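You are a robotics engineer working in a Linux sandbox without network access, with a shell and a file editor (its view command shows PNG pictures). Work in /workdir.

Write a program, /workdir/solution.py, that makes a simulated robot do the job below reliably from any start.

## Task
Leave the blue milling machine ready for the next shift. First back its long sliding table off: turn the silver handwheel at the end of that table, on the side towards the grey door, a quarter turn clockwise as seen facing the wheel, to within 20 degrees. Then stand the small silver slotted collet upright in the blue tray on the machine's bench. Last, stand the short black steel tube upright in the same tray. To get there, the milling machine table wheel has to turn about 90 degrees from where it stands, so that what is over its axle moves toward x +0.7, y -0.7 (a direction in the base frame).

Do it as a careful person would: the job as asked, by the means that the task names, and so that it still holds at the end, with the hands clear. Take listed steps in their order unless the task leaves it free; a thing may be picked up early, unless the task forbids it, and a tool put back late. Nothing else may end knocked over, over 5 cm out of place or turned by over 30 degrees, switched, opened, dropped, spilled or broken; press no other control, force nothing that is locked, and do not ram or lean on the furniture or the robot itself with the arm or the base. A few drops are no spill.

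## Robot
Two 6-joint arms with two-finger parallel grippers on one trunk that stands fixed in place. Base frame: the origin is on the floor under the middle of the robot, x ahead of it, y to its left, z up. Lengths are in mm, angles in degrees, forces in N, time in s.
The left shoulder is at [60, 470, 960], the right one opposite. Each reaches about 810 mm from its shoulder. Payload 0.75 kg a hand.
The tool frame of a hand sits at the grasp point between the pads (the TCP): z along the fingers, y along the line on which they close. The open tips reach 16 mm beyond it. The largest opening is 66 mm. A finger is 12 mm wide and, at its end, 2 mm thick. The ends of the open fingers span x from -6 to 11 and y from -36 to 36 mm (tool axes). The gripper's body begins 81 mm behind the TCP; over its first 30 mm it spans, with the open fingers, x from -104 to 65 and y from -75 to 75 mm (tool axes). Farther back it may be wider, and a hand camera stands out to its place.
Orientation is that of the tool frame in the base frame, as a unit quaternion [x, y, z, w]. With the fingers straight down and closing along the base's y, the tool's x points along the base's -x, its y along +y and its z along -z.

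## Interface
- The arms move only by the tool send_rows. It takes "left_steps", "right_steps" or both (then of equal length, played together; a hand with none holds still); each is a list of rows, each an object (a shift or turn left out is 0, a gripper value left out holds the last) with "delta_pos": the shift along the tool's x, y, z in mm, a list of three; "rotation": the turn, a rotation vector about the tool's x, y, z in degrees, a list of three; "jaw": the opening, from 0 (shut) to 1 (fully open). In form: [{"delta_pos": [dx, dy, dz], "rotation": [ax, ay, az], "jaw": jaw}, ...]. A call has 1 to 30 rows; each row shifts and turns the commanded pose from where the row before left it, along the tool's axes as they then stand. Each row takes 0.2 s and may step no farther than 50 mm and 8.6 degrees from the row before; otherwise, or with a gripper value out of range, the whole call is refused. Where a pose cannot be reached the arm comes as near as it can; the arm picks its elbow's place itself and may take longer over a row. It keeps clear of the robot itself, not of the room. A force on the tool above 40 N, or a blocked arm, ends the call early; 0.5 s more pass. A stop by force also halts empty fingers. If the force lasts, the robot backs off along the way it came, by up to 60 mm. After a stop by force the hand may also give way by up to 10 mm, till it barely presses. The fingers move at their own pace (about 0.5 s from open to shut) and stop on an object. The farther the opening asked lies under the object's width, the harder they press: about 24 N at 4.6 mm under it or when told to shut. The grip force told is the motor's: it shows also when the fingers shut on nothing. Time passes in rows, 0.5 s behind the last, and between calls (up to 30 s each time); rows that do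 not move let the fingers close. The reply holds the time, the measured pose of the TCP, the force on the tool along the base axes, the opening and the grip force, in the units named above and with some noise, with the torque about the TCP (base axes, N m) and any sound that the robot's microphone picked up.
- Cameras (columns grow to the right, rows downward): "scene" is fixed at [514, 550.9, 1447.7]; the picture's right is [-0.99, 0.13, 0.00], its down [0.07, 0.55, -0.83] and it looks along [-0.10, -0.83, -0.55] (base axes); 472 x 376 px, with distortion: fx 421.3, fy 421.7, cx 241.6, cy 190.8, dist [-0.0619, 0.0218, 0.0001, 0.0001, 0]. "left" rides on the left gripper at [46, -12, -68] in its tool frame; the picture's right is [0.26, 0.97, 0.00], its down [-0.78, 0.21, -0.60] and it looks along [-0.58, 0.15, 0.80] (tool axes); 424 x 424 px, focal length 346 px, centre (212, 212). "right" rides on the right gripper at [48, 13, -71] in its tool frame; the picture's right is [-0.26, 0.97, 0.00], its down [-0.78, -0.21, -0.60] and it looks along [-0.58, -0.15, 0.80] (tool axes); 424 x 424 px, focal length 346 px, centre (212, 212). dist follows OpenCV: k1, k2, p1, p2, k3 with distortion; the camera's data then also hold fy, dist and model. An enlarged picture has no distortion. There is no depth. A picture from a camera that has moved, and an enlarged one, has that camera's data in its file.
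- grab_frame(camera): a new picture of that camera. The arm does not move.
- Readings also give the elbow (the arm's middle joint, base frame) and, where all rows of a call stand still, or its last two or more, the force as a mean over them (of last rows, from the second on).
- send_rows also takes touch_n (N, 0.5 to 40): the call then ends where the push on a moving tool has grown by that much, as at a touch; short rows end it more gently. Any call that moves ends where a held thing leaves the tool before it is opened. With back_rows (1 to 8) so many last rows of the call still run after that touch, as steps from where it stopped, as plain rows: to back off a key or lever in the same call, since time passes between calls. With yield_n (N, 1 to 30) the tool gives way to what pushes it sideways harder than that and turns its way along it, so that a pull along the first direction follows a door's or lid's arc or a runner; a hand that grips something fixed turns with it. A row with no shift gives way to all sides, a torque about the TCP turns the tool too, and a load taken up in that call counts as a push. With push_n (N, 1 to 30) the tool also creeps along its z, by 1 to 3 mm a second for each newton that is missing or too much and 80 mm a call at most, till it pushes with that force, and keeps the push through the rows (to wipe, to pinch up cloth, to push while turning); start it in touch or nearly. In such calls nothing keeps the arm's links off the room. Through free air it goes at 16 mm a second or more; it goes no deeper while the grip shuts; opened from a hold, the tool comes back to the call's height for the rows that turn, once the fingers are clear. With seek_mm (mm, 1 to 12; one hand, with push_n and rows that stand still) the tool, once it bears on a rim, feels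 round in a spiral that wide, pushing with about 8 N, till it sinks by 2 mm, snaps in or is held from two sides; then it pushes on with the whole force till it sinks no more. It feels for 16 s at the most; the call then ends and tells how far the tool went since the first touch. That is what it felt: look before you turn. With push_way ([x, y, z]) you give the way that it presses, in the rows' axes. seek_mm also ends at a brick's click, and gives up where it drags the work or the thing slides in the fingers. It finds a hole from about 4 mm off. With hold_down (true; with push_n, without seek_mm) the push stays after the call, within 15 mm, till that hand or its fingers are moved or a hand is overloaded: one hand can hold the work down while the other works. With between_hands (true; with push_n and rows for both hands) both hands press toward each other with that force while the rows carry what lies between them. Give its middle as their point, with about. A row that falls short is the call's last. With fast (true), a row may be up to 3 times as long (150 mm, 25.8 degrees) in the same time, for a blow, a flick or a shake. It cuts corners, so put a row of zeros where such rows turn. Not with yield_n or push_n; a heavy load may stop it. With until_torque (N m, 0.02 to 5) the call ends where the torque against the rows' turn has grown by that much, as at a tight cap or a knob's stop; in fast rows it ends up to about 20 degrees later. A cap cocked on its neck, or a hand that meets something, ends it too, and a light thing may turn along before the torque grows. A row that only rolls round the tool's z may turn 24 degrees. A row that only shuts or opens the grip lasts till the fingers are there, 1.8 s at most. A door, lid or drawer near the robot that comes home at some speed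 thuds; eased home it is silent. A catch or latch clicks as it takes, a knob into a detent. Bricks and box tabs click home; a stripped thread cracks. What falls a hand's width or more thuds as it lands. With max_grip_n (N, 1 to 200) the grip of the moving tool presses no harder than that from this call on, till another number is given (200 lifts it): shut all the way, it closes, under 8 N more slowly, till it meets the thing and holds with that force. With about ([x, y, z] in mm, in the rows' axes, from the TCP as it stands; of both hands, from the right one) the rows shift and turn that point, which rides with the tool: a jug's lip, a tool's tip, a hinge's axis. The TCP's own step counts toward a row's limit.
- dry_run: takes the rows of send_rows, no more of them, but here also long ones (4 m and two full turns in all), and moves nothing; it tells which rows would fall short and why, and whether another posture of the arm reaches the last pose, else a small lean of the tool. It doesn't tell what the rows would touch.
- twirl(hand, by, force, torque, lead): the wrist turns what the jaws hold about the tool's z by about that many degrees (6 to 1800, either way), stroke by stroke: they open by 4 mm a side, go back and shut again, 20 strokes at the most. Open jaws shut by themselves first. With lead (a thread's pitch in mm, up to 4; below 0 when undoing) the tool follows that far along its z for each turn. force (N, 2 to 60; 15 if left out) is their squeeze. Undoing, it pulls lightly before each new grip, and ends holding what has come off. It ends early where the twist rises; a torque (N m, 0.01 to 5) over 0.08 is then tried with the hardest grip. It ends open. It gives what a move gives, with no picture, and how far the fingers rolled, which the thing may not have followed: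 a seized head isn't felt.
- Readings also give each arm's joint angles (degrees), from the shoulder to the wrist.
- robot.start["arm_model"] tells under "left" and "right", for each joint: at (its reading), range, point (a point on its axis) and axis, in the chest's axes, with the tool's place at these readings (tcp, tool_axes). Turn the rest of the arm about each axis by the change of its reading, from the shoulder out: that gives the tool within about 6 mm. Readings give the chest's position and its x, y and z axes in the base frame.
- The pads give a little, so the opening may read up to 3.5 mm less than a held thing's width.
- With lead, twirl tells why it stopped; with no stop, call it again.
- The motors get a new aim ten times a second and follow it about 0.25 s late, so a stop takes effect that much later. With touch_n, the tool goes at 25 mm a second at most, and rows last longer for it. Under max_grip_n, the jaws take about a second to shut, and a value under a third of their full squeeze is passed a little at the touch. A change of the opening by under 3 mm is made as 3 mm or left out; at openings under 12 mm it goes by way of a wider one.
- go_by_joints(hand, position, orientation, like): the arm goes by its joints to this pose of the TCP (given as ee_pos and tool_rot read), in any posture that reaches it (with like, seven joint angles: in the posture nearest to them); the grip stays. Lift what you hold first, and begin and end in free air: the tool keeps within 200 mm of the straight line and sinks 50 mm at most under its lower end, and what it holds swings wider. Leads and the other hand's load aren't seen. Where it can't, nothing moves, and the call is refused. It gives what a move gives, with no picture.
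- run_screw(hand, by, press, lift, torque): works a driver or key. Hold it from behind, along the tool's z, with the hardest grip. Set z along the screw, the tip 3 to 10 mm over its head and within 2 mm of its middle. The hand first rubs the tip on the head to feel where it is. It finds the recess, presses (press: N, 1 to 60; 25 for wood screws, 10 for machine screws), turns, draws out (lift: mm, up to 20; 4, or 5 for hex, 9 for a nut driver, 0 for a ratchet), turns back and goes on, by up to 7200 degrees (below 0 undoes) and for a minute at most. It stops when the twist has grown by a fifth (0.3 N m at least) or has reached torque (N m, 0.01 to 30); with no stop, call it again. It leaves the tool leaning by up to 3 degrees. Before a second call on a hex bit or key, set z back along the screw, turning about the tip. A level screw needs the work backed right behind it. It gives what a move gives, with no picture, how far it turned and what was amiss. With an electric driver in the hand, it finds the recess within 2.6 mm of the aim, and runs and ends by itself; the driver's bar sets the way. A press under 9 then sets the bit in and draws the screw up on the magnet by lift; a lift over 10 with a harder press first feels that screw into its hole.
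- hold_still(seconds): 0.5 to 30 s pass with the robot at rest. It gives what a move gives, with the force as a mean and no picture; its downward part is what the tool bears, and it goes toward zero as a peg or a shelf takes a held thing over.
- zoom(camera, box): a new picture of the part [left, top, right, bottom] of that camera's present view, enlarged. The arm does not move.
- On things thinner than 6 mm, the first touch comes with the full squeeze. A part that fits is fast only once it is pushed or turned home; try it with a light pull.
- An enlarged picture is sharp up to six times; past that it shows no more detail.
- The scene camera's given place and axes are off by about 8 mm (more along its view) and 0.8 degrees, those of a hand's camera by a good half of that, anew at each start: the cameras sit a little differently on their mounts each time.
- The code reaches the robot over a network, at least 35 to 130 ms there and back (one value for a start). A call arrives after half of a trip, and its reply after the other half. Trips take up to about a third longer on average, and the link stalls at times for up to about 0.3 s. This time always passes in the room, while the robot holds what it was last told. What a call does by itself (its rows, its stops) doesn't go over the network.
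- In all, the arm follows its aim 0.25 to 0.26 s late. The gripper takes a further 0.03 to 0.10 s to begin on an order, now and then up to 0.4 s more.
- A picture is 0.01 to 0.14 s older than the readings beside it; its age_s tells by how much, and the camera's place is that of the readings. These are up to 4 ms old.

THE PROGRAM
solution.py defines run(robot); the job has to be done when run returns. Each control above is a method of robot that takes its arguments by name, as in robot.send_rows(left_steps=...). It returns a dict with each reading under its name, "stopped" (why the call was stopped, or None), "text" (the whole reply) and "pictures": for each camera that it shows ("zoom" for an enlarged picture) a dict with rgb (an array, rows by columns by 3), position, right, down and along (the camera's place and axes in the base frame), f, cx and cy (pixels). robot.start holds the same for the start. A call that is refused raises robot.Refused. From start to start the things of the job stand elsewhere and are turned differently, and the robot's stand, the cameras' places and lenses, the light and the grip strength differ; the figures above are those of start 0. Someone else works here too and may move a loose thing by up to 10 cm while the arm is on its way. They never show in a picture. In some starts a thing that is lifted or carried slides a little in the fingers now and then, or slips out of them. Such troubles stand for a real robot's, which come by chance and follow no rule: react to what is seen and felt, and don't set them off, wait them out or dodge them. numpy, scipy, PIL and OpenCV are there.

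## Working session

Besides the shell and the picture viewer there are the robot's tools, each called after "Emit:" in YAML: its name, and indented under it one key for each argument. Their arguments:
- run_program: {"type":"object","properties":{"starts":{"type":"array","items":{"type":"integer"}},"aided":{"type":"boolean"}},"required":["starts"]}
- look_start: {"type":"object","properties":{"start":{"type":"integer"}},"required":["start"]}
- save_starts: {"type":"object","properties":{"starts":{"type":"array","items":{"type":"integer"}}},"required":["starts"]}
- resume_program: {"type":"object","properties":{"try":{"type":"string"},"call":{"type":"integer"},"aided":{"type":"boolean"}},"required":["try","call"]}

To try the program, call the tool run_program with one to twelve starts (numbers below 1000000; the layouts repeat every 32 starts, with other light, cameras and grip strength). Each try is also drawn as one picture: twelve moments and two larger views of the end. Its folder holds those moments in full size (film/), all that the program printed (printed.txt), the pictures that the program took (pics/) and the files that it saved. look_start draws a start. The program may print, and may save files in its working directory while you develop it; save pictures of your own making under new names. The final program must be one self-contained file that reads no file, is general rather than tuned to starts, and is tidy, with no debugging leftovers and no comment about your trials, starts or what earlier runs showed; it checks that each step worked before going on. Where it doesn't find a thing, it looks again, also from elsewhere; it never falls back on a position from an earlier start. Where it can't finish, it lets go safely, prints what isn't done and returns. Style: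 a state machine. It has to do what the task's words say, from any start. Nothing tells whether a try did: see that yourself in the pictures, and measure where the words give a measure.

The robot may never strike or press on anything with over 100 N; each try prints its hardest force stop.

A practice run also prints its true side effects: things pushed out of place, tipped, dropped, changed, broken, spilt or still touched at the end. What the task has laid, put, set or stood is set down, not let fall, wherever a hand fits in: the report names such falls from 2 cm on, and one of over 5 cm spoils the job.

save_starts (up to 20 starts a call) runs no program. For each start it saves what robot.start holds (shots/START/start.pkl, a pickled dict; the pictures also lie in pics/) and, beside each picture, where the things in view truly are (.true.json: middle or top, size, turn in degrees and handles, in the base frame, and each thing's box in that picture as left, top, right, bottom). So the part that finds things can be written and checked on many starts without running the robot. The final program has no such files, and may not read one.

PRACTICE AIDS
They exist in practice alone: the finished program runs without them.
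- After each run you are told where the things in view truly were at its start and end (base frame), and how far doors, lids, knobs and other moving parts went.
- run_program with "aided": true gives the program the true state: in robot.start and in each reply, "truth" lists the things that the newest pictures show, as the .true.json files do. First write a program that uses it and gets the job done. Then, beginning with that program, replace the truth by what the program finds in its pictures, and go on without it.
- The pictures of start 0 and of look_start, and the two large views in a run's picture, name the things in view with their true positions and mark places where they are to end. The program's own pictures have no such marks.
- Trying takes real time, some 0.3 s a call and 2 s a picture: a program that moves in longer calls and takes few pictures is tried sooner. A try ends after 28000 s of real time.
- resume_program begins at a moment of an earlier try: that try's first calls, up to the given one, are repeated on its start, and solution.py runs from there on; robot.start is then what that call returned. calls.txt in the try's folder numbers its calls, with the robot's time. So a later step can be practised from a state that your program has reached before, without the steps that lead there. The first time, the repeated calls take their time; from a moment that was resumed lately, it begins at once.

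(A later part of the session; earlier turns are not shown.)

```bash
cd /workdir; ls -la . dev runs | head -80; cat runs/008_start9/printed.txt | cut -c1-250
```

```text
.:
total 80
drwxr-xr-x  9 agent agent  4096 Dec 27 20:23 .
drwxr-xr-x 22 root  root   4096 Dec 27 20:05 ..
drwxr-xr-x  2 agent agent  4096 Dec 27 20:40 dev
drwxr-xr-x  2 agent agent  4096 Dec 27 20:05 pics
drwxr-xr-x 16 agent agent  4096 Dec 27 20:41 runs
drwxr-xr-x 42 agent agent  4096 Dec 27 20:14 shots
-rw-r--r--  1 agent agent 43148 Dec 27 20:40 solution.py
drwxr-xr-x  3 agent agent  4096 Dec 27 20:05 start0
drwxr-xr-x  2 agent agent  4096 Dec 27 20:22 tools
drwxr-xr-x  2 agent agent  4096 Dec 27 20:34 view

dev:
total 100
drwxr-xr-x 2 agent agent 4096 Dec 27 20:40 .
drwxr-xr-x 9 agent agent 4096 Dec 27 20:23 ..
-rw-r--r-- 1 agent agent 2320 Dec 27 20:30 bundle.py
-rw-r--r-- 1 agent agent 1954 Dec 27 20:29 dbg.py
-rw-r--r-- 1 agent agent  916 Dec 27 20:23 e1.py
-rw-r--r-- 1 agent agent 3322 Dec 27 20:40 e2.py
-rw-r--r-- 1 agent agent 2196 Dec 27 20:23 exp_common.py
-rw-r--r-- 1 agent agent 3401 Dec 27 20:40 p1_geom.py
-rw-r--r-- 1 agent agent 9546 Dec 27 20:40 p2_vision.py
-rw-r--r-- 1 agent agent 6170 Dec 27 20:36 p3_models.py
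-rw-r--r-- 1 agent agent 4314 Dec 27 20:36 p4_find.py
-rw-r--r-- 1 agent agent 9401 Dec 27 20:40 p5_arm.py
-rw-r--r-- 1 agent agent 6994 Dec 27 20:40 p6_room.py
-rw-r--r-- 1 agent agent  431 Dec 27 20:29 t1.py
-rw-r--r-- 1 agent agent 1685 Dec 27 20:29 t2.py
-rw-r--r-- 1 agent agent 2040 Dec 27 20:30 t3.py
-rw-r--r-- 1 agent agent 3596 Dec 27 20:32 t4.py
-rw-r--r-- 1 agent agent 1178 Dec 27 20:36 t5.py

runs:
total 64
drwxr-xr-x 16 agent agent 4096 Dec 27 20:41 .
drwxr-xr-x  9 agent agent 4096 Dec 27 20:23 ..
drwxr-xr-x  3 agent agent 4096 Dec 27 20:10 002_start1
drwxr-xr-x  4 agent agent 4096 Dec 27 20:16 004_start3
drwxr-xr-x  4 agent agent 4096 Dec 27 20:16 004_start4
drwxr-xr-x  4 agent agent 4096 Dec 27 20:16 004_start7
drwxr-xr-x  4 agent agent 4096 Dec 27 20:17 005_start3
drwxr-xr-x  4 agent agent 4096 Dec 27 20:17 005_start4
drwxr-xr-x  4 agent agent 4096 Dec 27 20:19 006_start15
drwxr-xr-x  4 agent agent 4096 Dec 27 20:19 006_start16
drwxr-xr-x  4 agent agent 4096 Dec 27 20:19 006_start2
drwxr-xr-x  4 agent agent 4096 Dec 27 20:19 006_start35
drwxr-xr-x  4 agent agent 4096 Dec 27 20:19 006_start6
drwxr-xr-x  4 agent agent 4096 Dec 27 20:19 006_start9
drwxr-xr-x  4 agent agent 4096 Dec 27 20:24 007_start9
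drwxr-xr-x  4 agent agent 4096 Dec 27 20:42 008_start9
route 2 (array([82.1]), array([0.4]))
  t 5.0 22 lead [-0.9  1.5  0.7] F [6.9, -9.7, 7.1] j [ 45. -30.   0. 110.   0. 100.  -0.] 66.0 0.1 None [-0.0]
route 1 (array([87.]), array([0.]))
  t 9.4 19 lead [-3.4  1.   7.4] F [10.4, -0.3, 0.0] j [-11.  -6.   0.  90.   0. 107.  -0.] 66.0 0.0 None [-0.0]
mount 0.926128600408019 [-2.9  0.5 -2.5]
x [ 0.3 -0.9 -0. ] 20.446447862934853
route 1 (array([70.]), array([0.1]))
  t 16.2 30 lead [6.2 6.6 1.3] F [-15.4, -5.6, 1.5] j [  17.   25.    0.   90. -174.   20.   88.] 66.0 0.2 None [-0.0]
  t 17.0 2 lead [12.9 15.6  0.3] F [-16.6, -4.5, 1.0] j [  17.   26.    0.   90. -175.   20.   88.] 66.0 0.1 None [-0.0]
wheel fit 0.4539536629309808 [-0.3 -1.6  5.2] [ 4.  -0.3  3.7]
  t 20.0 5 lead [10.1 17.9 -1.7] F [-20.3, -7.0, -0.1] j [  21.   36.    0.   78. -157.   16.   68.] 66.0 0.1 None [-0.0]
  t 21.9 7 lead [ 8.5 18.   1.4] F [-22.8, -8.5, 2.7] j [  20.   45.    0.   63. -174.   12.   80.] 66.0 0.1 None [-0.0, -0.0]
  t 23.3 4 lead [ 8.1 16.7  1.5] F [-29.6, -9.3, 0.6] j [  20.   51.    0.   52. -175.    8.   81.] 66.0 0.1 None [-0.0, -0.0]
miss [ 0.3  1.3 -0.1]
  t 27.9 3 lead [ 6.9 16.7  6.5] F [-6.6, -1.3, 2.9] j [  20.   52.    0.   52. -176.    7.   83.] 16.7 9.9 None [0.2, -0.0]
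  t 29.2 4 lead [ 1.1 16.  15.8] F [-33.6, -9.4, -2.8] j [  21.   49.    0.   55. -175.    8.   83.] 16.1 7.5 stopped in row 4 (right hand): the force on the tool passed its limit at 40 N (the readings are from after the stop); the commanded pose is 
miss [ 5.9  0.7 -9.3]
  t 30.8 5 lead [-4.9 -0.1 16.5] F [-7.6, -1.4, -0.7] j [  21.   47.    0.   58. -172.    8.   79.] 16.9 10.3 stopped in row 5 (right hand): the force on the tool passed its limit at 40 N (the readings are from after the stop); the commanded pose is 
miss [  4.9   0.  -16.5]
  t 32.6 6 lead [-4.  -1.2 32.6] F [9.1, 3.1, -10.6] j [  21.   46.    0.   57. -166.    5.   73.] 16.7 10.0 None [31.1, -0.0]
miss [  4.    1.1 -32.8]
  t 34.7 8 lead [-4.6 -5.4 53.7] F [13.9, 3.0, -13.0] j [  21.   46.    0.   52. -164.    0.   70.] 15.6 5.9 None [67.5, -0.0]
miss [  0.6   4.3 -21.3]
  t 36.1 4 lead [ -6.5 -10.6  64.9] F [26.9, 3.3, -19.0] j [  21.   46.    0.   51. -154.    1.   60.] 16.1 6.9 None [78.4, -0.0]
miss [  1.9   5.2 -11.2]
  t 37.7 3 lead [-5.1 -4.4 35.7] F [12.1, 1.3, -11.1] j [  21.   44.    0.   50. -150.    1.   55.] 66.0 0.9 None [84.0]
  t 39.8 8 lead [-5.7 -0.9 18. ] F [26.1, 8.2, 0.1] j [  20.   32.    0.   71. -174.    9.   79.] 66.0 0.1 None [95.6]
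route 1 (array([58.5]), array([0.1]))
  t 40.8 6 lead [-14.3 -35.6 -35.8] F [24.3, 9.1, -1.3] j [  20.   31.    0.   76. -175.   12.   81.] 66.0 0.0 None [95.6]
route 2 (array([87.]), array([0.]))
  t 47.4 30 lead [-17.6 -42.5 -31.4] F [9.9, 12.5, 0.4] j [ 50. -10.   0. 113.  -1.  39.  -2.] 66.0 0.1 None [95.6]
  t 48.2 1 lead [-17.1 -42.1 -31.3] F [10.5, 12.6, 0.6] j [ 50. -10.   0. 113.  -1.  39.  -2.] 66.0 0.1 None [95.6]
route 1 (array([56.4]), array([0.]))
  t 49.8 5 lead [-16.8 -37.4 -39.7] F [-10.4, -9.4, 0.2] j [ 49.   0.   0. 112.   0.  30.  -3.] 66.0 0.0 None [95.6]
  t 52.6 11 lead [-25.3 -42.2 -46.1] F [1.1, 1.8, 7.7] j [ 44.   6.   0. 119.  16.  21. -21.] 66.0 0.0 None [95.6]
miss [8.6 4.9 6.5]
  t 54.5 6 lead [-26.3 -37.7 -42. ] F [-8.7, -9.4, 3.2] j [ 44.  13.   0. 118.  18.  17. -23.] 66.0 0.1 None [95.6]
miss [ 0.9 -4.5 -4.2]
  t 56.0 3 lead [-25.9 -40.2 -42.6] F [-8.1, -7.2, 2.7] j [ 44.  13.   0. 118.  19.  17. -24.] 20.9 33.0 None [95.6]
  t 58.2 8 lead [-18.9 -34.9 -21.4] F [1.8, 0.0, -12.1] j [ 48.  10.   0. 102.   1.  34.  -5.] 20.9 33.6 None [95.6]
  t 61.2 12 lead [-23.4 -40.5 -36.6] F [6.3, 7.4, 1.6] j [ 45.  10.   0. 116.  15.  20. -20.] 20.9 33.4 None [95.6]
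miss [ 4.6  5.7 30.3]
  t 62.6 14 lead [-27.7 -45.3 -72.7] F [-5.5, -5.3, -3.1] j [ 45.  10.   0. 116.  16.  18. -21.] 20.9 32.7 stopped in row 4 (right hand): the force on the tool changed by as much as was asked; the commanded pose now lies on the row's line, as far alo
miss [ 4.4  4.8 28.2]
  t 63.8 3 lead [0.5 1.2 0.7] F [-6.2, -3.4, -4.0] j [ 45.  10.   0. 116.  16.  19. -21.] 20.9 33.0 None [95.6]
  t 65.1 3 lead [0.3 1.  0.3] F [-5.2, -3.0, -1.4] j [ 45.  10.   0. 116.  16.  19. -21.] 39.8 0.0 None [95.6]
  t 66.9 6 lead [-3.6 -1.2  5.7] F [11.0, 11.0, -3.3] j [ 44.  -3.   0. 118.  12.  30. -17.] 39.8 0.0 None [95.6]
  t 68.2 3 lead [-2.8  0.4  5.7] F [9.5, 8.2, -3.2] j [ 44.  -3.   0. 118.  11.  30. -16.] 65.8 0.0 None [95.6]
route 1 (array([87.]), array([0.]))
  t 70.1 6 lead [-0.9  3.9 -5.4] F [-9.6, -11.6, -7.2] j [ 53.  -2.   0. 103.   7.  45. -11.] 65.8 0.1 None [95.6]
route 1 (array([48.5]), array([0.]))
  t 71.9 6 lead [-1.   4.4 -4.6] F [-7.5, -10.6, 0.1] j [ 53.  10.   0. 102.   9.  34. -13.] 65.8 0.0 None [95.6]
  t 73.9 7 lead [-1.   5.7 -4.4] F [-8.3, -13.4, 1.4] j [ 53.  17.   0. 100.  11.  29. -15.] 65.8 0.0 None [95.6]
miss [ 0.  -1.3 -0.1]
  t 75.7 6 lead [-0.8  5.1 -4.9] F [-9.3, -12.8, 2.7] j [ 54.  23.   0.  96.  11.  27. -15.] 65.8 0.0 None [95.6]
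miss [-0.2  0.6  0.4]
  t 77.1 3 lead [-0.9  3.5 -5.2] F [-7.6, -12.9, -0.1] j [ 54.  23.   0.  96.  11.  26. -14.] 31.7 32.8 None [95.6]
  t 78.7 5 lead [ 0.4  3.2 20.4] F [-0.8, 1.2, -10.8] j [ 54.  20.   0.  90.   8.  39. -12.] 31.7 33.0 None [95.6]
  t 80.5 6 lead [-2.7  1.1 -2.8] F [3.9, 5.6, 3.9] j [ 54.  20.   0.  94.  10.  29. -14.] 31.7 33.0 None [95.6]
miss [ 3.2  2.2 38.4]
  t 82.0 17 lead [ -4.1   0.8 -42.2] F [-4.7, -6.2, -4.3] j [ 54.  20.   0.  95.  10.  29. -14.] 31.7 33.1 stopped in row 5 (right hand): the force on the tool changed by as much as was asked; the commanded pose now lies on the row's line, as far alo
miss [ 1.5  0.4 31.4]
  t 83.2 3 lead [-0.6  0.7 -0.8] F [-8.1, -10.9, -5.1] j [ 54.  20.   0.  95.   9.  30. -13.] 31.7 32.9 None [95.6]
time: 83.2
left_ee_pos: [199.6, 331.2, 1102.0]
left_tool_rot: [0.383, 0.924, -0.003, -0.001]
left_ft_force: [0.9, 0.4, -0.1]
left_mean force: [0.07, 0.02, 0.04]
left_wrist_torque: [0.01, -0.04, -0.01]
left_opening: 66.0
left_grasp_force: 0.0
left_joint angles: [44.5, -30.0, 0.0, 110.0, 0.3, 100.0, -0.4]
left_elbow: [-10.0, 539.1, 1250.0]
right_ee_pos: [372.0, -19.7, 933.0]
right_tool_rot: [-0.476, 0.823, 0.16, 0.263]
right_ft_force: [-8.1, -10.9, -5.1]
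right_mean force: [-7.22, -10.4, -5.29]
right_wrist_torque: [0.27, -0.31, -0.03]
right_opening: 31.7
right_grasp_force: 32.9
right_joint angles: [53.6, 20.2, 0.0, 94.7, 9.2, 29.8, -13.0]
right_elbow: [154.0, -341.9, 1221.0]
right joints allow a turn about the tool's z of: [190.0, -160.0]
chest position: [-0.1, 0.2, 960.0]
chest axes: [[1.0, 0.0, 0.0], [0.0, 1.0, 0.0], [0.0, 0.0, 1.0]]
stops so far: 2, the hardest at 40 N
  t 84.5 3 lead [-0.6  0.  -1.6] F [-4.3, -6.7, -2.3] j [ 54.  20.   0.  95.   9.  30. -13.] 45.5 0.1 None [95.6]
  t 86.3 6 lead [-3.2 -4.5  4.7] F [11.9, 15.4, -0.9] j [ 54.  10.   0.  96.   7.  39. -10.] 45.5 0.1 None [95.6]
  t 87.6 3 lead [-3.  -4.2  4.9] F [10.9, 15.0, -1.1] j [ 54.  10.   0.  97.   7.  39. -10.] 65.6 0.1 None [95.6]
```

```bash
cd /workdir/dev; cat p1_geom.py p2_vision.py
```

```text
import functools
import itertools
from collections import namedtuple

import cv2
import numpy as np
from scipy.spatial import ConvexHull
from scipy.spatial.transform import Rotation

UP = np.array([0.0, 0.0, 1.0])


# ---------------------------------------------------------------- geometry

def unit(v):
    v = np.asarray(v, float)
    return v / (np.linalg.norm(v, axis=-1, keepdims=True) + 1e-12)


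def turn(vector_deg):
    return Rotation.from_rotvec(vector_deg, degrees=True).as_matrix()


def turn_of(matrix):
    return Rotation.from_matrix(matrix).as_rotvec(degrees=True)


def pose(at=(0, 0, 0), axes=np.eye(3)):
    result = np.eye(4)
    result[:3, :3], result[:3, 3] = axes, at
    return result


def place(frame, points):
    return np.asarray(points, float) @ frame[:3, :3].T + frame[:3, 3]


def inverse(frame):
    return pose(-frame[:3, 3] @ frame[:3, :3], frame[:3, :3].T)


def nudged(frame, shift=(0, 0, 0), spin=(0, 0, 0)):
    """The frame shifted, and turned about its own origin, along the outer axes."""
    return pose(frame[:3, 3] + shift, turn(spin) @ frame[:3, :3])


def heading(v):
    return np.degrees(np.arctan2(v[1], v[0]))


def angle_between(a, b):
    return np.degrees(np.arccos(np.clip(unit(a) @ unit(b), -1, 1)))


def circle(radius, z, count=32):
    a = np.linspace(0, 2 * np.pi, count, endpoint=False)
    return np.c_[radius * np.cos(a), radius * np.sin(a), np.full(count, float(z))]


def rounded_rectangle(half_x, half_y, radius, z):
    a = np.radians([q * 90 + k * 22.5 for q in range(4) for k in range(5)])
    signs = np.repeat([[1, 1], [-1, 1], [-1, -1], [1, -1]], 5, axis=0)
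    xy = signs * [half_x - radius, half_y - radius] + radius * np.c_[np.cos(a), np.sin(a)]
    return np.c_[xy, np.full(len(a), float(z))]


def block(xs, ys, zs, chamfer=0.0):
    corners = np.array(list(itertools.product(xs, ys, zs)), float)
    if not chamfer:
        return corners
    inward = np.sign(corners.mean(0) - corners) * chamfer
    return np.vstack([corners + inward * (1 - np.eye(3)[k]) for k in range(3)])


class Solid:
    """A convex body, given by its corners."""

    def __init__(self, *corners):
        self.corners = np.vstack(corners)
        self.planes = np.unique(ConvexHull(self.corners).equations.round(5), axis=0)

    def distance(self, points):
        """How far the points lie outside (never more than they truly do)."""
        return (points @ self.planes[:, :3].T + self.planes[:, 3]).max(-1)

    def hides(self, points, eye, skin=1.0):
        at_point = points @ self.planes[:, :3].T + self.planes[:, 3] + skin
        at_eye = self.planes[:, :3] @ eye + self.planes[:, 3] + skin
        crossing = at_point / (at_point - at_eye + 1e-9)
        enter = np.where(at_point > 0, np.where(at_eye > 0, 2, crossing), 0).max(1)
        leave = np.where((at_point <= 0) & (at_eye > 0), crossing, 1).min(1)
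        return enter < leave

    def outline(self, eye):
        """The closed chain of corners that bounds the body as seen from the eye."""
        rays = self.corners - eye
        plane = self.planes[np.argmax(self.planes[:, :3] @ eye + self.planes[:, 3]), :3]
        across = unit(np.cross(plane, [0.31, 0.53, 0.79]))
        flat = rays @ np.c_[across, np.cross(plane, across)] / np.maximum(-rays @ plane, 1e-3)[:, None]
        return self.corners[cv2.convexHull(flat.astype(np.float32), returnPoints=False).ravel()]


# ---------------------------------------------------------------- pictures and edge models

DARK, BRIGHT, BLUE, ANY = range(4)      # what the inner side of an edge looks like
DIRECTIONS = 16

Edges = namedtuple("Edges", "points tangents outward kinds")
Fit = namedtuple("Fit", "pose camera score share")


def chain(corners, kind, spacing, inside, closed=True):
    """Evenly spaced edge samples along a chain of corners; `inside` is a point on its inner side."""
    corners = np.asarray(corners, float)
    if closed:
        corners = np.vstack([corners, corners[:1]])
    steps = np.diff(corners, axis=0)
    ends = np.cumsum(np.linalg.norm(steps, axis=1))
    count = max(int(round(ends[-1] / spacing)), 2)
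    along = (np.arange(count) + 0.5) * ends[-1] / count
    k = np.searchsorted(ends, along)
    tangents = unit(steps[k])
    points = corners[k + 1] - tangents * (ends[k] - along)[:, None]
    return Edges(points, tangents, unit(points - inside), np.full(count, kind))


def contour(solid, kind, spacing, eye):
    return chain(solid.outline(eye), kind, spacing, solid.corners.mean(0))


def joined(parts):
    return Edges(*(np.concatenate(field) for field in zip(*parts)))


def only(edges, keep):
    return Edges(*(field[keep] for field in edges))


def in_sight(edges, solids, eye):
    for solid in solids:
        edges = only(edges, ~solid.hides(edges.points, eye))
    return edges


class View:
    """A picture with its camera, able to find and fit edge models.

    A model is a function from the eye's place in the thing's frame to the edges seen from there.
    `screens` are (frame, solids) pairs that may stand between the camera and a thing;
    `pivot` is the point about which the camera's place is uncertain.
    """

    def __init__(self, picture, camera=None, screens=(), pivot=None):
        self.camera = given_camera(picture) if camera is None else camera
        self.screens = list(screens)
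        self.pivot = self.camera[:3, 3] if pivot is None else pivot
        self.f, self.centre = picture["f"], np.array([picture["cx"] - 0.5, picture["cy"] - 0.5])
        self.rgb = picture["rgb"]
        if picture.get("dist") is not None:
            lens = np.array([[self.f, 0, self.centre[0]], [0, self.f, self.centre[1]], [0, 0, 1]])
            real = lens.copy()
            real[1, 1] = picture.get("fy", self.f)
            self.rgb = cv2.undistort(self.rgb, real, np.array(picture["dist"], float), None, lens)
        self.size = np.array(self.rgb.shape[1::-1])
        smooth = cv2.GaussianBlur(self.rgb.astype(np.float32), (0, 0), 0.8)
        self.light = np.log(smooth.mean(2) + 15)
        self.blue = (smooth[..., 2] - smooth[..., 0]) / (smooth.sum(2) + 40)
        self.slopes = np.dstack([cv2.Sobel(layer, cv2.CV_32F, dx, 1 - dx, scale=gain / 8)
                                 for layer, gain in ((self.light, 1), (self.blue, 2)) for dx in (1, 0)])
        self.maps = {}

    def pixels(self, points, camera=None):
        local = place(inverse(self.camera if camera is None else camera), points)
        return self.centre + self.f * local[..., :2] / np.maximum(local[..., 2:], 1.0)

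    def ray(self, pixel):
        return self.camera[:3, :3] @ np.r_[(pixel - self.centre) / self.f, 1]

    def shows(self, pixels, margin=3):
        return ((pixels >= margin) & (pixels < self.size - 1 - margin)).all(-1)

    def project(self, model, frame, camera):
        """The model's edges that the picture can show: points, pixels, normals, kinds and their share."""
        eye = camera[:3, 3]
        edges = model(place(inverse(frame), eye))
        points = place(frame, edges.points)
        pixels = self.pixels(points, camera)
        along = unit(self.pixels(points + edges.tangents @ frame[:3, :3].T * 0.2, camera) - pixels)
        out = self.pixels(points + edges.outward @ frame[:3, :3].T * 0.2, camera) - pixels
        normals = np.c_[along[:, 1], -along[:, 0]]
        normals *= np.where((normals * out).sum(1) < 0, -1, 1)[:, None]
        keep = self.shows(pixels) & ((points - eye) @ camera[:3, 2] > 20)
        for where, solids in self.screens:
            local = inverse(where)
            for solid in solids:
                keep[keep] = ~solid.hides(place(local, points[keep]), place(local, eye), skin=0)
        return points[keep], pixels[keep], normals[keep], edges.kinds[keep], keep.sum() / max(len(keep), 1)

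    @staticmethod
    def response(slopes, normals, kinds):
        """The slope across an edge, in the sense that its kind expects, and how well its direction agrees."""
        light = slopes[..., 0] * normals[..., 0] + slopes[..., 1] * normals[..., 1]
        blue = slopes[..., 2] * normals[..., 0] + slopes[..., 3] * normals[..., 1]
        across = np.choose(kinds, [light, -light, -blue, np.hypot(light, blue)])
        light, blue = np.hypot(slopes[..., 0], slopes[..., 1]), np.hypot(slopes[..., 2], slopes[..., 3])
        whole = np.choose(kinds, [light, light, blue, np.hypot(light, blue)])
        across = np.maximum(across, 0)
        return across, (across / (whole + 1e-6)) ** 6 * across / (across + 0.025)

    def evidence(self, kind, direction, pad):
        key = kind, direction % (DIRECTIONS // 2 if kind == ANY else DIRECTIONS), pad
        if key not in self.maps:
            a = direction * 2 * np.pi / DIRECTIONS
            agreement = self.response(self.slopes, np.float32([np.cos(a), np.sin(a)]), kind)[1]
            spread = cv2.dilate(agreement, np.ones((3, 3), np.uint8))
            self.maps[key] = np.pad(cv2.blur(spread, (3, 3)), pad)
        return self.maps[key]

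    def scan(self, model, frame, reach, least_share=0.3):
        """Slides the model's image by up to `reach` pixels; gives the best score and its shift."""
        _, pixels, normals, kinds, share = self.project(model, frame, self.camera)
        if share < least_share or len(pixels) < 12:
            return 0.0, np.zeros(2)
        pad = 128
        reach = int(min(reach, pad))
        directions = np.round(np.arctan2(normals[:, 1], normals[:, 0]) * DIRECTIONS / (2 * np.pi)).astype(int)
        total = np.zeros((2 * reach + 1,) * 2, np.float32)
        for (u, v), kind, direction in zip(np.round(pixels).astype(int) + pad - reach, kinds, directions):
            total += self.evidence(kind, direction, pad)[v:v + 2 * reach + 1, u:u + 2 * reach + 1]
        _, best, _, at = cv2.minMaxLoc(total)
        return best / len(pixels) * share ** 0.25, np.array(at, float) - reach

    def fit(self, model, frame, thing_sd, camera_sd=(0,) * 6, shift=None, reaches=(6, 4, 3, 3, 2, 2)):
        """Moves the thing and the camera, within their (mm, degree) uncertainties, onto the picture's edges."""
        sd = np.r_[thing_sd, camera_sd].astype(float)
        state, camera, current, quality = np.zeros(12), self.camera, frame, np.zeros(0)
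        for reach in ((0,) if shift is not None else ()) + tuple(reaches):
            points, pixels, normals, kinds, share = self.project(model, current, camera)
            if len(points) < 10:
                return Fit(frame, self.camera, 0.0, 0.0)
            if reach:
                gaps, quality = self.nearest_edges(pixels, normals, kinds, reach)
            else:
                gaps, quality = normals @ shift, np.ones(len(points))
            local = place(inverse(camera), points)
            pull = np.c_[normals, -(normals * local[:, :2]).sum(1) / local[:, 2]] * self.f / local[:, 2:]
            pull = pull @ camera[:3, :3].T
            jacobian = np.c_[pull, np.radians(np.cross(points - current[:3, 3], pull)),
                             -pull, -np.radians(np.cross(points - self.pivot, pull))] * sd
            step, tolerance = np.zeros(12), max(reach / 3, 0.7) if reach else 3.0
            for k in range(5):
                miss = (gaps - jacobian @ step) / tolerance * (k > 0 and reach > 0)
                weights = quality / (1 + miss ** 2 / 2) ** 2 / tolerance ** 2 * min(1, 40 / len(points))
                step = np.linalg.solve(jacobian.T @ (jacobian * weights[:, None]) + np.eye(12),
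                                       jacobian.T @ (gaps * weights) - state)
            state += step
            change = state * sd
            current = nudged(frame, change[:3], change[3:6])
            camera = pose(self.pivot + change[6:9], turn(change[9:])) @ pose(-self.pivot) @ self.camera
        agreement = quality * (np.abs(gaps - jacobian @ step) < 1.5)
        return Fit(current, camera, float(agreement.mean()), share)

    def nearest_edges(self, pixels, normals, kinds, reach):
        offsets = np.arange(-reach - 0.5, reach + 0.75, 0.5)
        spots = (pixels[:, None] + offsets[:, None] * normals[:, None]).astype(np.float32)
        slopes = cv2.remap(self.slopes, spots[..., 0], spots[..., 1], cv2.INTER_LINEAR)
        across, agreement = self.response(slopes, normals[:, None], kinds[:, None])
        before, middle, after = across[:, :-2], across[:, 1:-1], across[:, 2:]
        merit = agreement[:, 1:-1] * ((middle >= before) & (middle > after))
        k = np.argmax(merit * (1 - 0.4 * (offsets[1:-1] / reach) ** 2), axis=1)
        i = np.arange(len(k))
        bend = np.minimum(before[i, k] - 2 * middle[i, k] + after[i, k], -1e-6)
        between = np.clip((before[i, k] - after[i, k]) / (2 * bend), -1, 1)
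        return offsets[k + 1] + 0.5 * between, merit[i, k]


def given_camera(picture):
    axes = np.c_[picture["right"], picture["down"], picture["along"]]
    return pose(picture["position"], Rotation.from_matrix(axes).as_matrix())
```

```bash
cd /workdir/dev; cat p3_models.py p4_find.py
```

```text
# ---------------------------------------------------------------- the mill, its bench and the loose things
# The mill's frame: on the floor under the wheel's hub, y along the axle into the table, z up.

BENCH_Z = 850.0
BENCH_END = ((-518.0, 40.0), (-46.0, 330.0))        # the part of the bench top that faces the robot
HUB = pose((0, 0, 1050), turn([90, 0, 0]))          # the wheel's frame: z out of its face, y up
CRANK_ARM, CRANK_RADIUS, CRANK_END = 46.0, 10.3, 78.0

FOOT = Solid(block((-419, 19), (160, 260), (852, 905), 10))
BASE = Solid(block((-458, 60), (246, 560), (852, 945), 10))
COLUMN = Solid(block((-440, -270), (329, 470), (900, 1700), 9))
BELLOWS = Solid(block((-275, -90), (310, 520), (945, 1000)))
TABLE = Solid(block((-90, 100), (71, 724), (1019, 1079)))
BRACKET = Solid(block((-81, 91), (44, 70), (1020, 1069), 5))
CABINET = Solid(block((-148, 48), (200, 305), (1305, 1560)))
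WHEEL = Solid(place(HUB, np.vstack([circle(53.5, -7), circle(57.2, -3), circle(57.2, 5), circle(53.5, 9)])))
MILL_SOLIDS = (FOOT, BASE, COLUMN, BELLOWS, TABLE, BRACKET, CABINET, WHEEL)
CRANK = Solid(circle(7.5, 12, 20), circle(CRANK_RADIUS, CRANK_END, 20))
CABLE = np.array([(-113, 228, 1305), (-126, 209, 1223), (-148, 180, 1156), (-170, 147, 1089), (-191, 128, 1020),
                  (-214, 115, 961), (-245, 106, 912), (-288, 108, 872), (-332, 122, 857), (-382, 142, 856),
                  (-431, 167, 857), (-490, 194, 863), (-525, 200, 858)], float)
CABLE_RADIUS = 7.0

TRAY_HALF, TRAY_HEIGHT, TRAY_WALL, TRAY_FLOOR = np.array([80.0, 50.0]), 39.5, 3.0, 4.5
TRAY = Solid(rounded_rectangle(*TRAY_HALF, 11, 3), rounded_rectangle(*TRAY_HALF, 11, TRAY_HEIGHT))
TRAY_WALLS = [Solid(block((k * 77, k * 80), (-48, 48), (0, TRAY_HEIGHT))) for k in (1, -1)] + \
             [Solid(block((-78, 78), (k * 47, k * 50), (0, TRAY_HEIGHT))) for k in (1, -1)]
COLLET_BODY = Solid(circle(11.8, 17, 24), circle(11.8, -4, 24), circle(8.8, -17, 24))
TUBE_BODY = Solid(circle(14.9, 30), circle(14.9, -30))


def groove(start, end, spacing):
    start, end = np.r_[start, BENCH_Z], np.r_[end, BENCH_Z]
    side = unit(np.cross(end - start, UP)) * 1.7
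    return joined([chain([start + s, end + s], DARK, spacing, (start + end) / 2, closed=False) for s in (side, -side)])


GROOVES = joined([groove((x, -25), (x, 150), 10) for x in -375.3 + 143.8 * np.arange(4)]
                 + [groove((-515, -29.8), (190, -29.8), 15)])
WHEEL_FACE = joined([chain(place(HUB, circle(40, 1.5)), DARK, 9, HUB[:3, 3]),
                     chain(place(HUB, circle(5.6, 10)), DARK, 4, HUB[:3, 3])])


def table_end_edges(eye):
    parts = [contour(WHEEL, ANY, 7, eye), contour(BRACKET, BLUE, 9, eye), contour(TABLE, ANY, 15, eye)]
    edges = in_sight(only(joined(parts), joined(parts).points[:, 1] < 250), (WHEEL, BRACKET, TABLE), eye)
    return joined([edges, WHEEL_FACE]) if unit(eye - HUB[:3, 3])[1] < -0.3 else edges


def mill_edges(eye):
    parts = [GROOVES] + [contour(solid, BLUE, 12, eye) for solid in (FOOT, BASE, COLUMN)]
    return joined([in_sight(joined(parts), MILL_SOLIDS, eye), table_end_edges(eye)])


def crank_frame(angle):
    """The crank's frame on the mill, at an angle counted anticlockwise as seen facing the wheel."""
    return HUB @ pose(axes=turn([0, 0, angle])) @ pose((CRANK_ARM, 0, 0))


def crank_edges(eye):
    edges = contour(CRANK, ANY, 3, eye)
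    edges = only(edges, edges.points[:, 2] > 14)
    if eye[2] > CRANK_END + 30:
        edges = joined([edges, chain(circle(CRANK_RADIUS - 0.5, CRANK_END), ANY, 4, (0, 0, CRANK_END))])
    return edges


TRAY_INNER_RIM = chain(rounded_rectangle(*(TRAY_HALF - TRAY_WALL), 8, TRAY_HEIGHT), DARK, 8, UP * TRAY_HEIGHT)
TRAY_OUTER_RIM = chain(rounded_rectangle(*TRAY_HALF, 11, TRAY_HEIGHT), BRIGHT, 8, UP * TRAY_HEIGHT)


def tray_edges(eye):
    near = (np.cross(TRAY_OUTER_RIM.tangents, UP) * (eye - TRAY_OUTER_RIM.points)).sum(1) > 0
    return joined([contour(TRAY, BLUE, 4, eye), TRAY_INNER_RIM, only(TRAY_OUTER_RIM, near)])


def slot(angle):
    along, across = turn([0, 0, angle])[:, 0], turn([0, 0, angle])[:, 1] * 0.55
    return joined([chain([along * 3.5 + UP * 17 + s, along * 11.5 + UP * 17 + s], DARK, 2.7,
                         along * 7.5 + UP * 17, closed=False) for s in (across, -across)])


COLLET_FACE = joined([chain(circle(2.6, 17), DARK, 1.5, UP * 17)] + [slot(a) for a in range(0, 360, 60)])
COLLET_RIM = chain(circle(11.8, 17), ANY, 2.5, UP * 17)
TUBE_BORE = chain(circle(9, 30), DARK, 3, UP * 30)
TUBE_RIM = chain(circle(14.9, 30), BRIGHT, 4, UP * 30)


def near_side(rim, eye):
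    return only(rim, (rim.outward * (eye - rim.points)).sum(1) > 0)


def collet_edges(eye):
    parts = [contour(COLLET_BODY, ANY, 2, eye)]
    if unit(eye - UP * 17)[2] > 0.2:
        parts += [COLLET_FACE, near_side(COLLET_RIM, eye)]
    return joined(parts)


def tube_edges(eye):
    parts = [contour(TUBE_BODY, DARK, 2.5, eye)]
    for end in (1, -1):
        if unit(eye * [1, 1, end] - UP * 30)[2] > 0.2:
            face = joined([TUBE_BORE, near_side(TUBE_RIM, eye)])
            parts.append(face._replace(points=face.points * [1, 1, end]))
    return joined(parts)


# A thing's frame lies in its middle, with z toward its top. `spins` are the turns about z that look different.
Thing = namedtuple("Thing", "name radius height body edges spins")
COLLET = Thing("collet", 12.0, 34.0, COLLET_BODY, collet_edges, (0, 15, 30, 45))
TUBE = Thing("tube", 15.0, 60.0, TUBE_BODY, tube_edges, (0,))


def fingers(opening, padding=0.0):
    """The two fingers in the tool's frame."""
    tip = block((-2 - padding, 8 + padding), (-0.4 - padding, 1.2 + padding), (15 + padding,))
    root = np.array([(-21, 4.7, -40), (19.4, 4.7, -40), (19.4, 24.6, -40), (-21, 15, -40)])
    if padding:
        root = np.vstack([block((-27, 27), (3.5, 28), (-44,)), block((-30, 30), (5, 30), (-64,))])
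    return [Solid((np.vstack([tip, root]) + [0, opening / 2, 0]) * [1, k, 1]) for k in (1, -1)]


def finger_edges(opening):
    solids = fingers(opening)

    def model(eye):
        edges = joined([contour(solid, DARK, 1.0, eye) for solid in solids])
        return only(edges, edges.points[:, 2] > -20)
    return model


# ---------------------------------------------------------------- finding things in a picture

SCENE_CAMERA_SD = (8, 8, 8, 0.8, 0.8, 0.8)


def slid(view, frame, shift):
    """The frame moved level so that its origin's image moves by the shift."""
    eye, ray = view.camera[:3, 3], view.ray(view.pixels(frame[:3, 3]) + shift)
    if abs(ray[2]) < 0.1:
        return frame
    return pose(eye + ray * (frame[2, 3] - eye[2]) / ray[2], frame[:3, :3])


def pixels_per_mm(view, point):
    return view.f / np.linalg.norm(point - view.camera[:3, 3])


def best_apart(scored, count, distance, angle=360.0):
    """The best of (score, frame) pairs, leaving out those that repeat a better one."""
    chosen = []
    for score, frame in sorted(scored, key=lambda pair: -pair[0]):
        if score > 0 and all(np.linalg.norm(frame[:3, 3] - other[:3, 3]) > distance
                             or np.linalg.norm(turn_of(frame[:3, :3].T @ other[:3, :3])) > angle for other in chosen):
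            chosen.append(frame)
            if len(chosen) == count:
                break
    return chosen


def search(view, model, guesses, reach, thing_sd, keep=6, angle=360.0, least_share=0.45):
    """Scans within `reach` mm of each guess, fits the most promising and gives the best fit, or None."""
    scored = []
    for guess in guesses:
        if view.shows(view.pixels(guess[:3, 3]), -reach * pixels_per_mm(view, guess[:3, 3])):
            score, shift = view.scan(model, guess, reach * pixels_per_mm(view, guess[:3, 3]), least_share)
            scored.append((score, slid(view, guess, shift)))
    fits = []
    for frame in best_apart(scored, keep, 8, angle):
        _, shift = view.scan(model, frame, 8, least_share)
        fits.append(view.fit(model, frame, thing_sd, shift=shift))
    return max((fit for fit in fits if fit.share >= least_share), key=lambda fit: fit.score, default=None)


def find_mill(view, shoulders):
    """The mill's pose, searched wherever an arm could reach both its wheel and its bench."""
    scored = []
    to_hub = pose(UP * HUB[2, 3])
    for x, y in itertools.product(range(200, 1100, 80), range(-1000, 1001, 80)):
        hub = np.array([x, y, HUB[2, 3]])
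        if not view.shows(view.pixels(hub), -20) or min(np.linalg.norm(hub - s) for s in shoulders) > 950:
            continue
        for yaw in range(0, 360, 10):
            mill = pose((x, y, 0), turn([0, 0, yaw]))
            if min(np.linalg.norm(place(mill, (-350, 60, BENCH_Z)) - s) for s in shoulders) < 800 \
                    and place(mill, (-100, 400, 0))[0] > 300:
                score, shift = view.scan(table_end_edges, mill, 50 * pixels_per_mm(view, hub))
                scored.append((score, slid(view, mill @ to_hub, shift) @ inverse(to_hub)))
    rescored = []
    for mill in best_apart(scored, 16, 30, 12):
        for yaw in range(-8, 9, 2):
            guess = nudged(mill, spin=(0, 0, yaw))
            score, shift = view.scan(mill_edges, guess, 10, 0.15)
            rescored.append((score, slid(view, guess @ to_hub, shift) @ inverse(to_hub)))
    fits = [view.fit(mill_edges, mill, (30, 30, 0, 0, 0, 3), SCENE_CAMERA_SD, reaches=(8, 6, 5, 4, 3, 3, 2, 2))
            for mill in best_apart(rescored, 6, 10, 1.5)]
    return max(fits, key=lambda fit: fit.score, default=None)


def bench_spots(step):
    """Places on the free top of the bench's end, in the mill's frame."""
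    (x0, x1), (y0, y1) = BENCH_END
    spots = np.array(list(itertools.product(np.arange(x0 + step / 2, x1, step),
                                            np.arange(y0 + step / 2, y1, step), [BENCH_Z])))
    return spots[np.minimum(FOOT.distance(spots + UP * 20), BASE.distance(spots + UP * 20)) > -step / 2]


def find_tray(view, mill):
    guesses = [mill @ pose(spot, turn([0, 0, yaw])) for spot in bench_spots(70) if spot[1] < 160
               for yaw in range(0, 180, 6)]
    return search(view, tray_edges, guesses, 45, (15, 15, 1, 0.5, 0.5, 5), angle=4, least_share=0.3)


def standing(thing, foot):
    return [pose(foot + UP * thing.height / 2, turn([0, 0, spin])) for spin in thing.spins]


def find_standing(view, thing, feet, reach):
    guesses = [frame for foot in feet for frame in standing(thing, foot)]
    return search(view, thing.edges, guesses, reach, (10, 10, 2, 1, 1, 10), angle=10)
```

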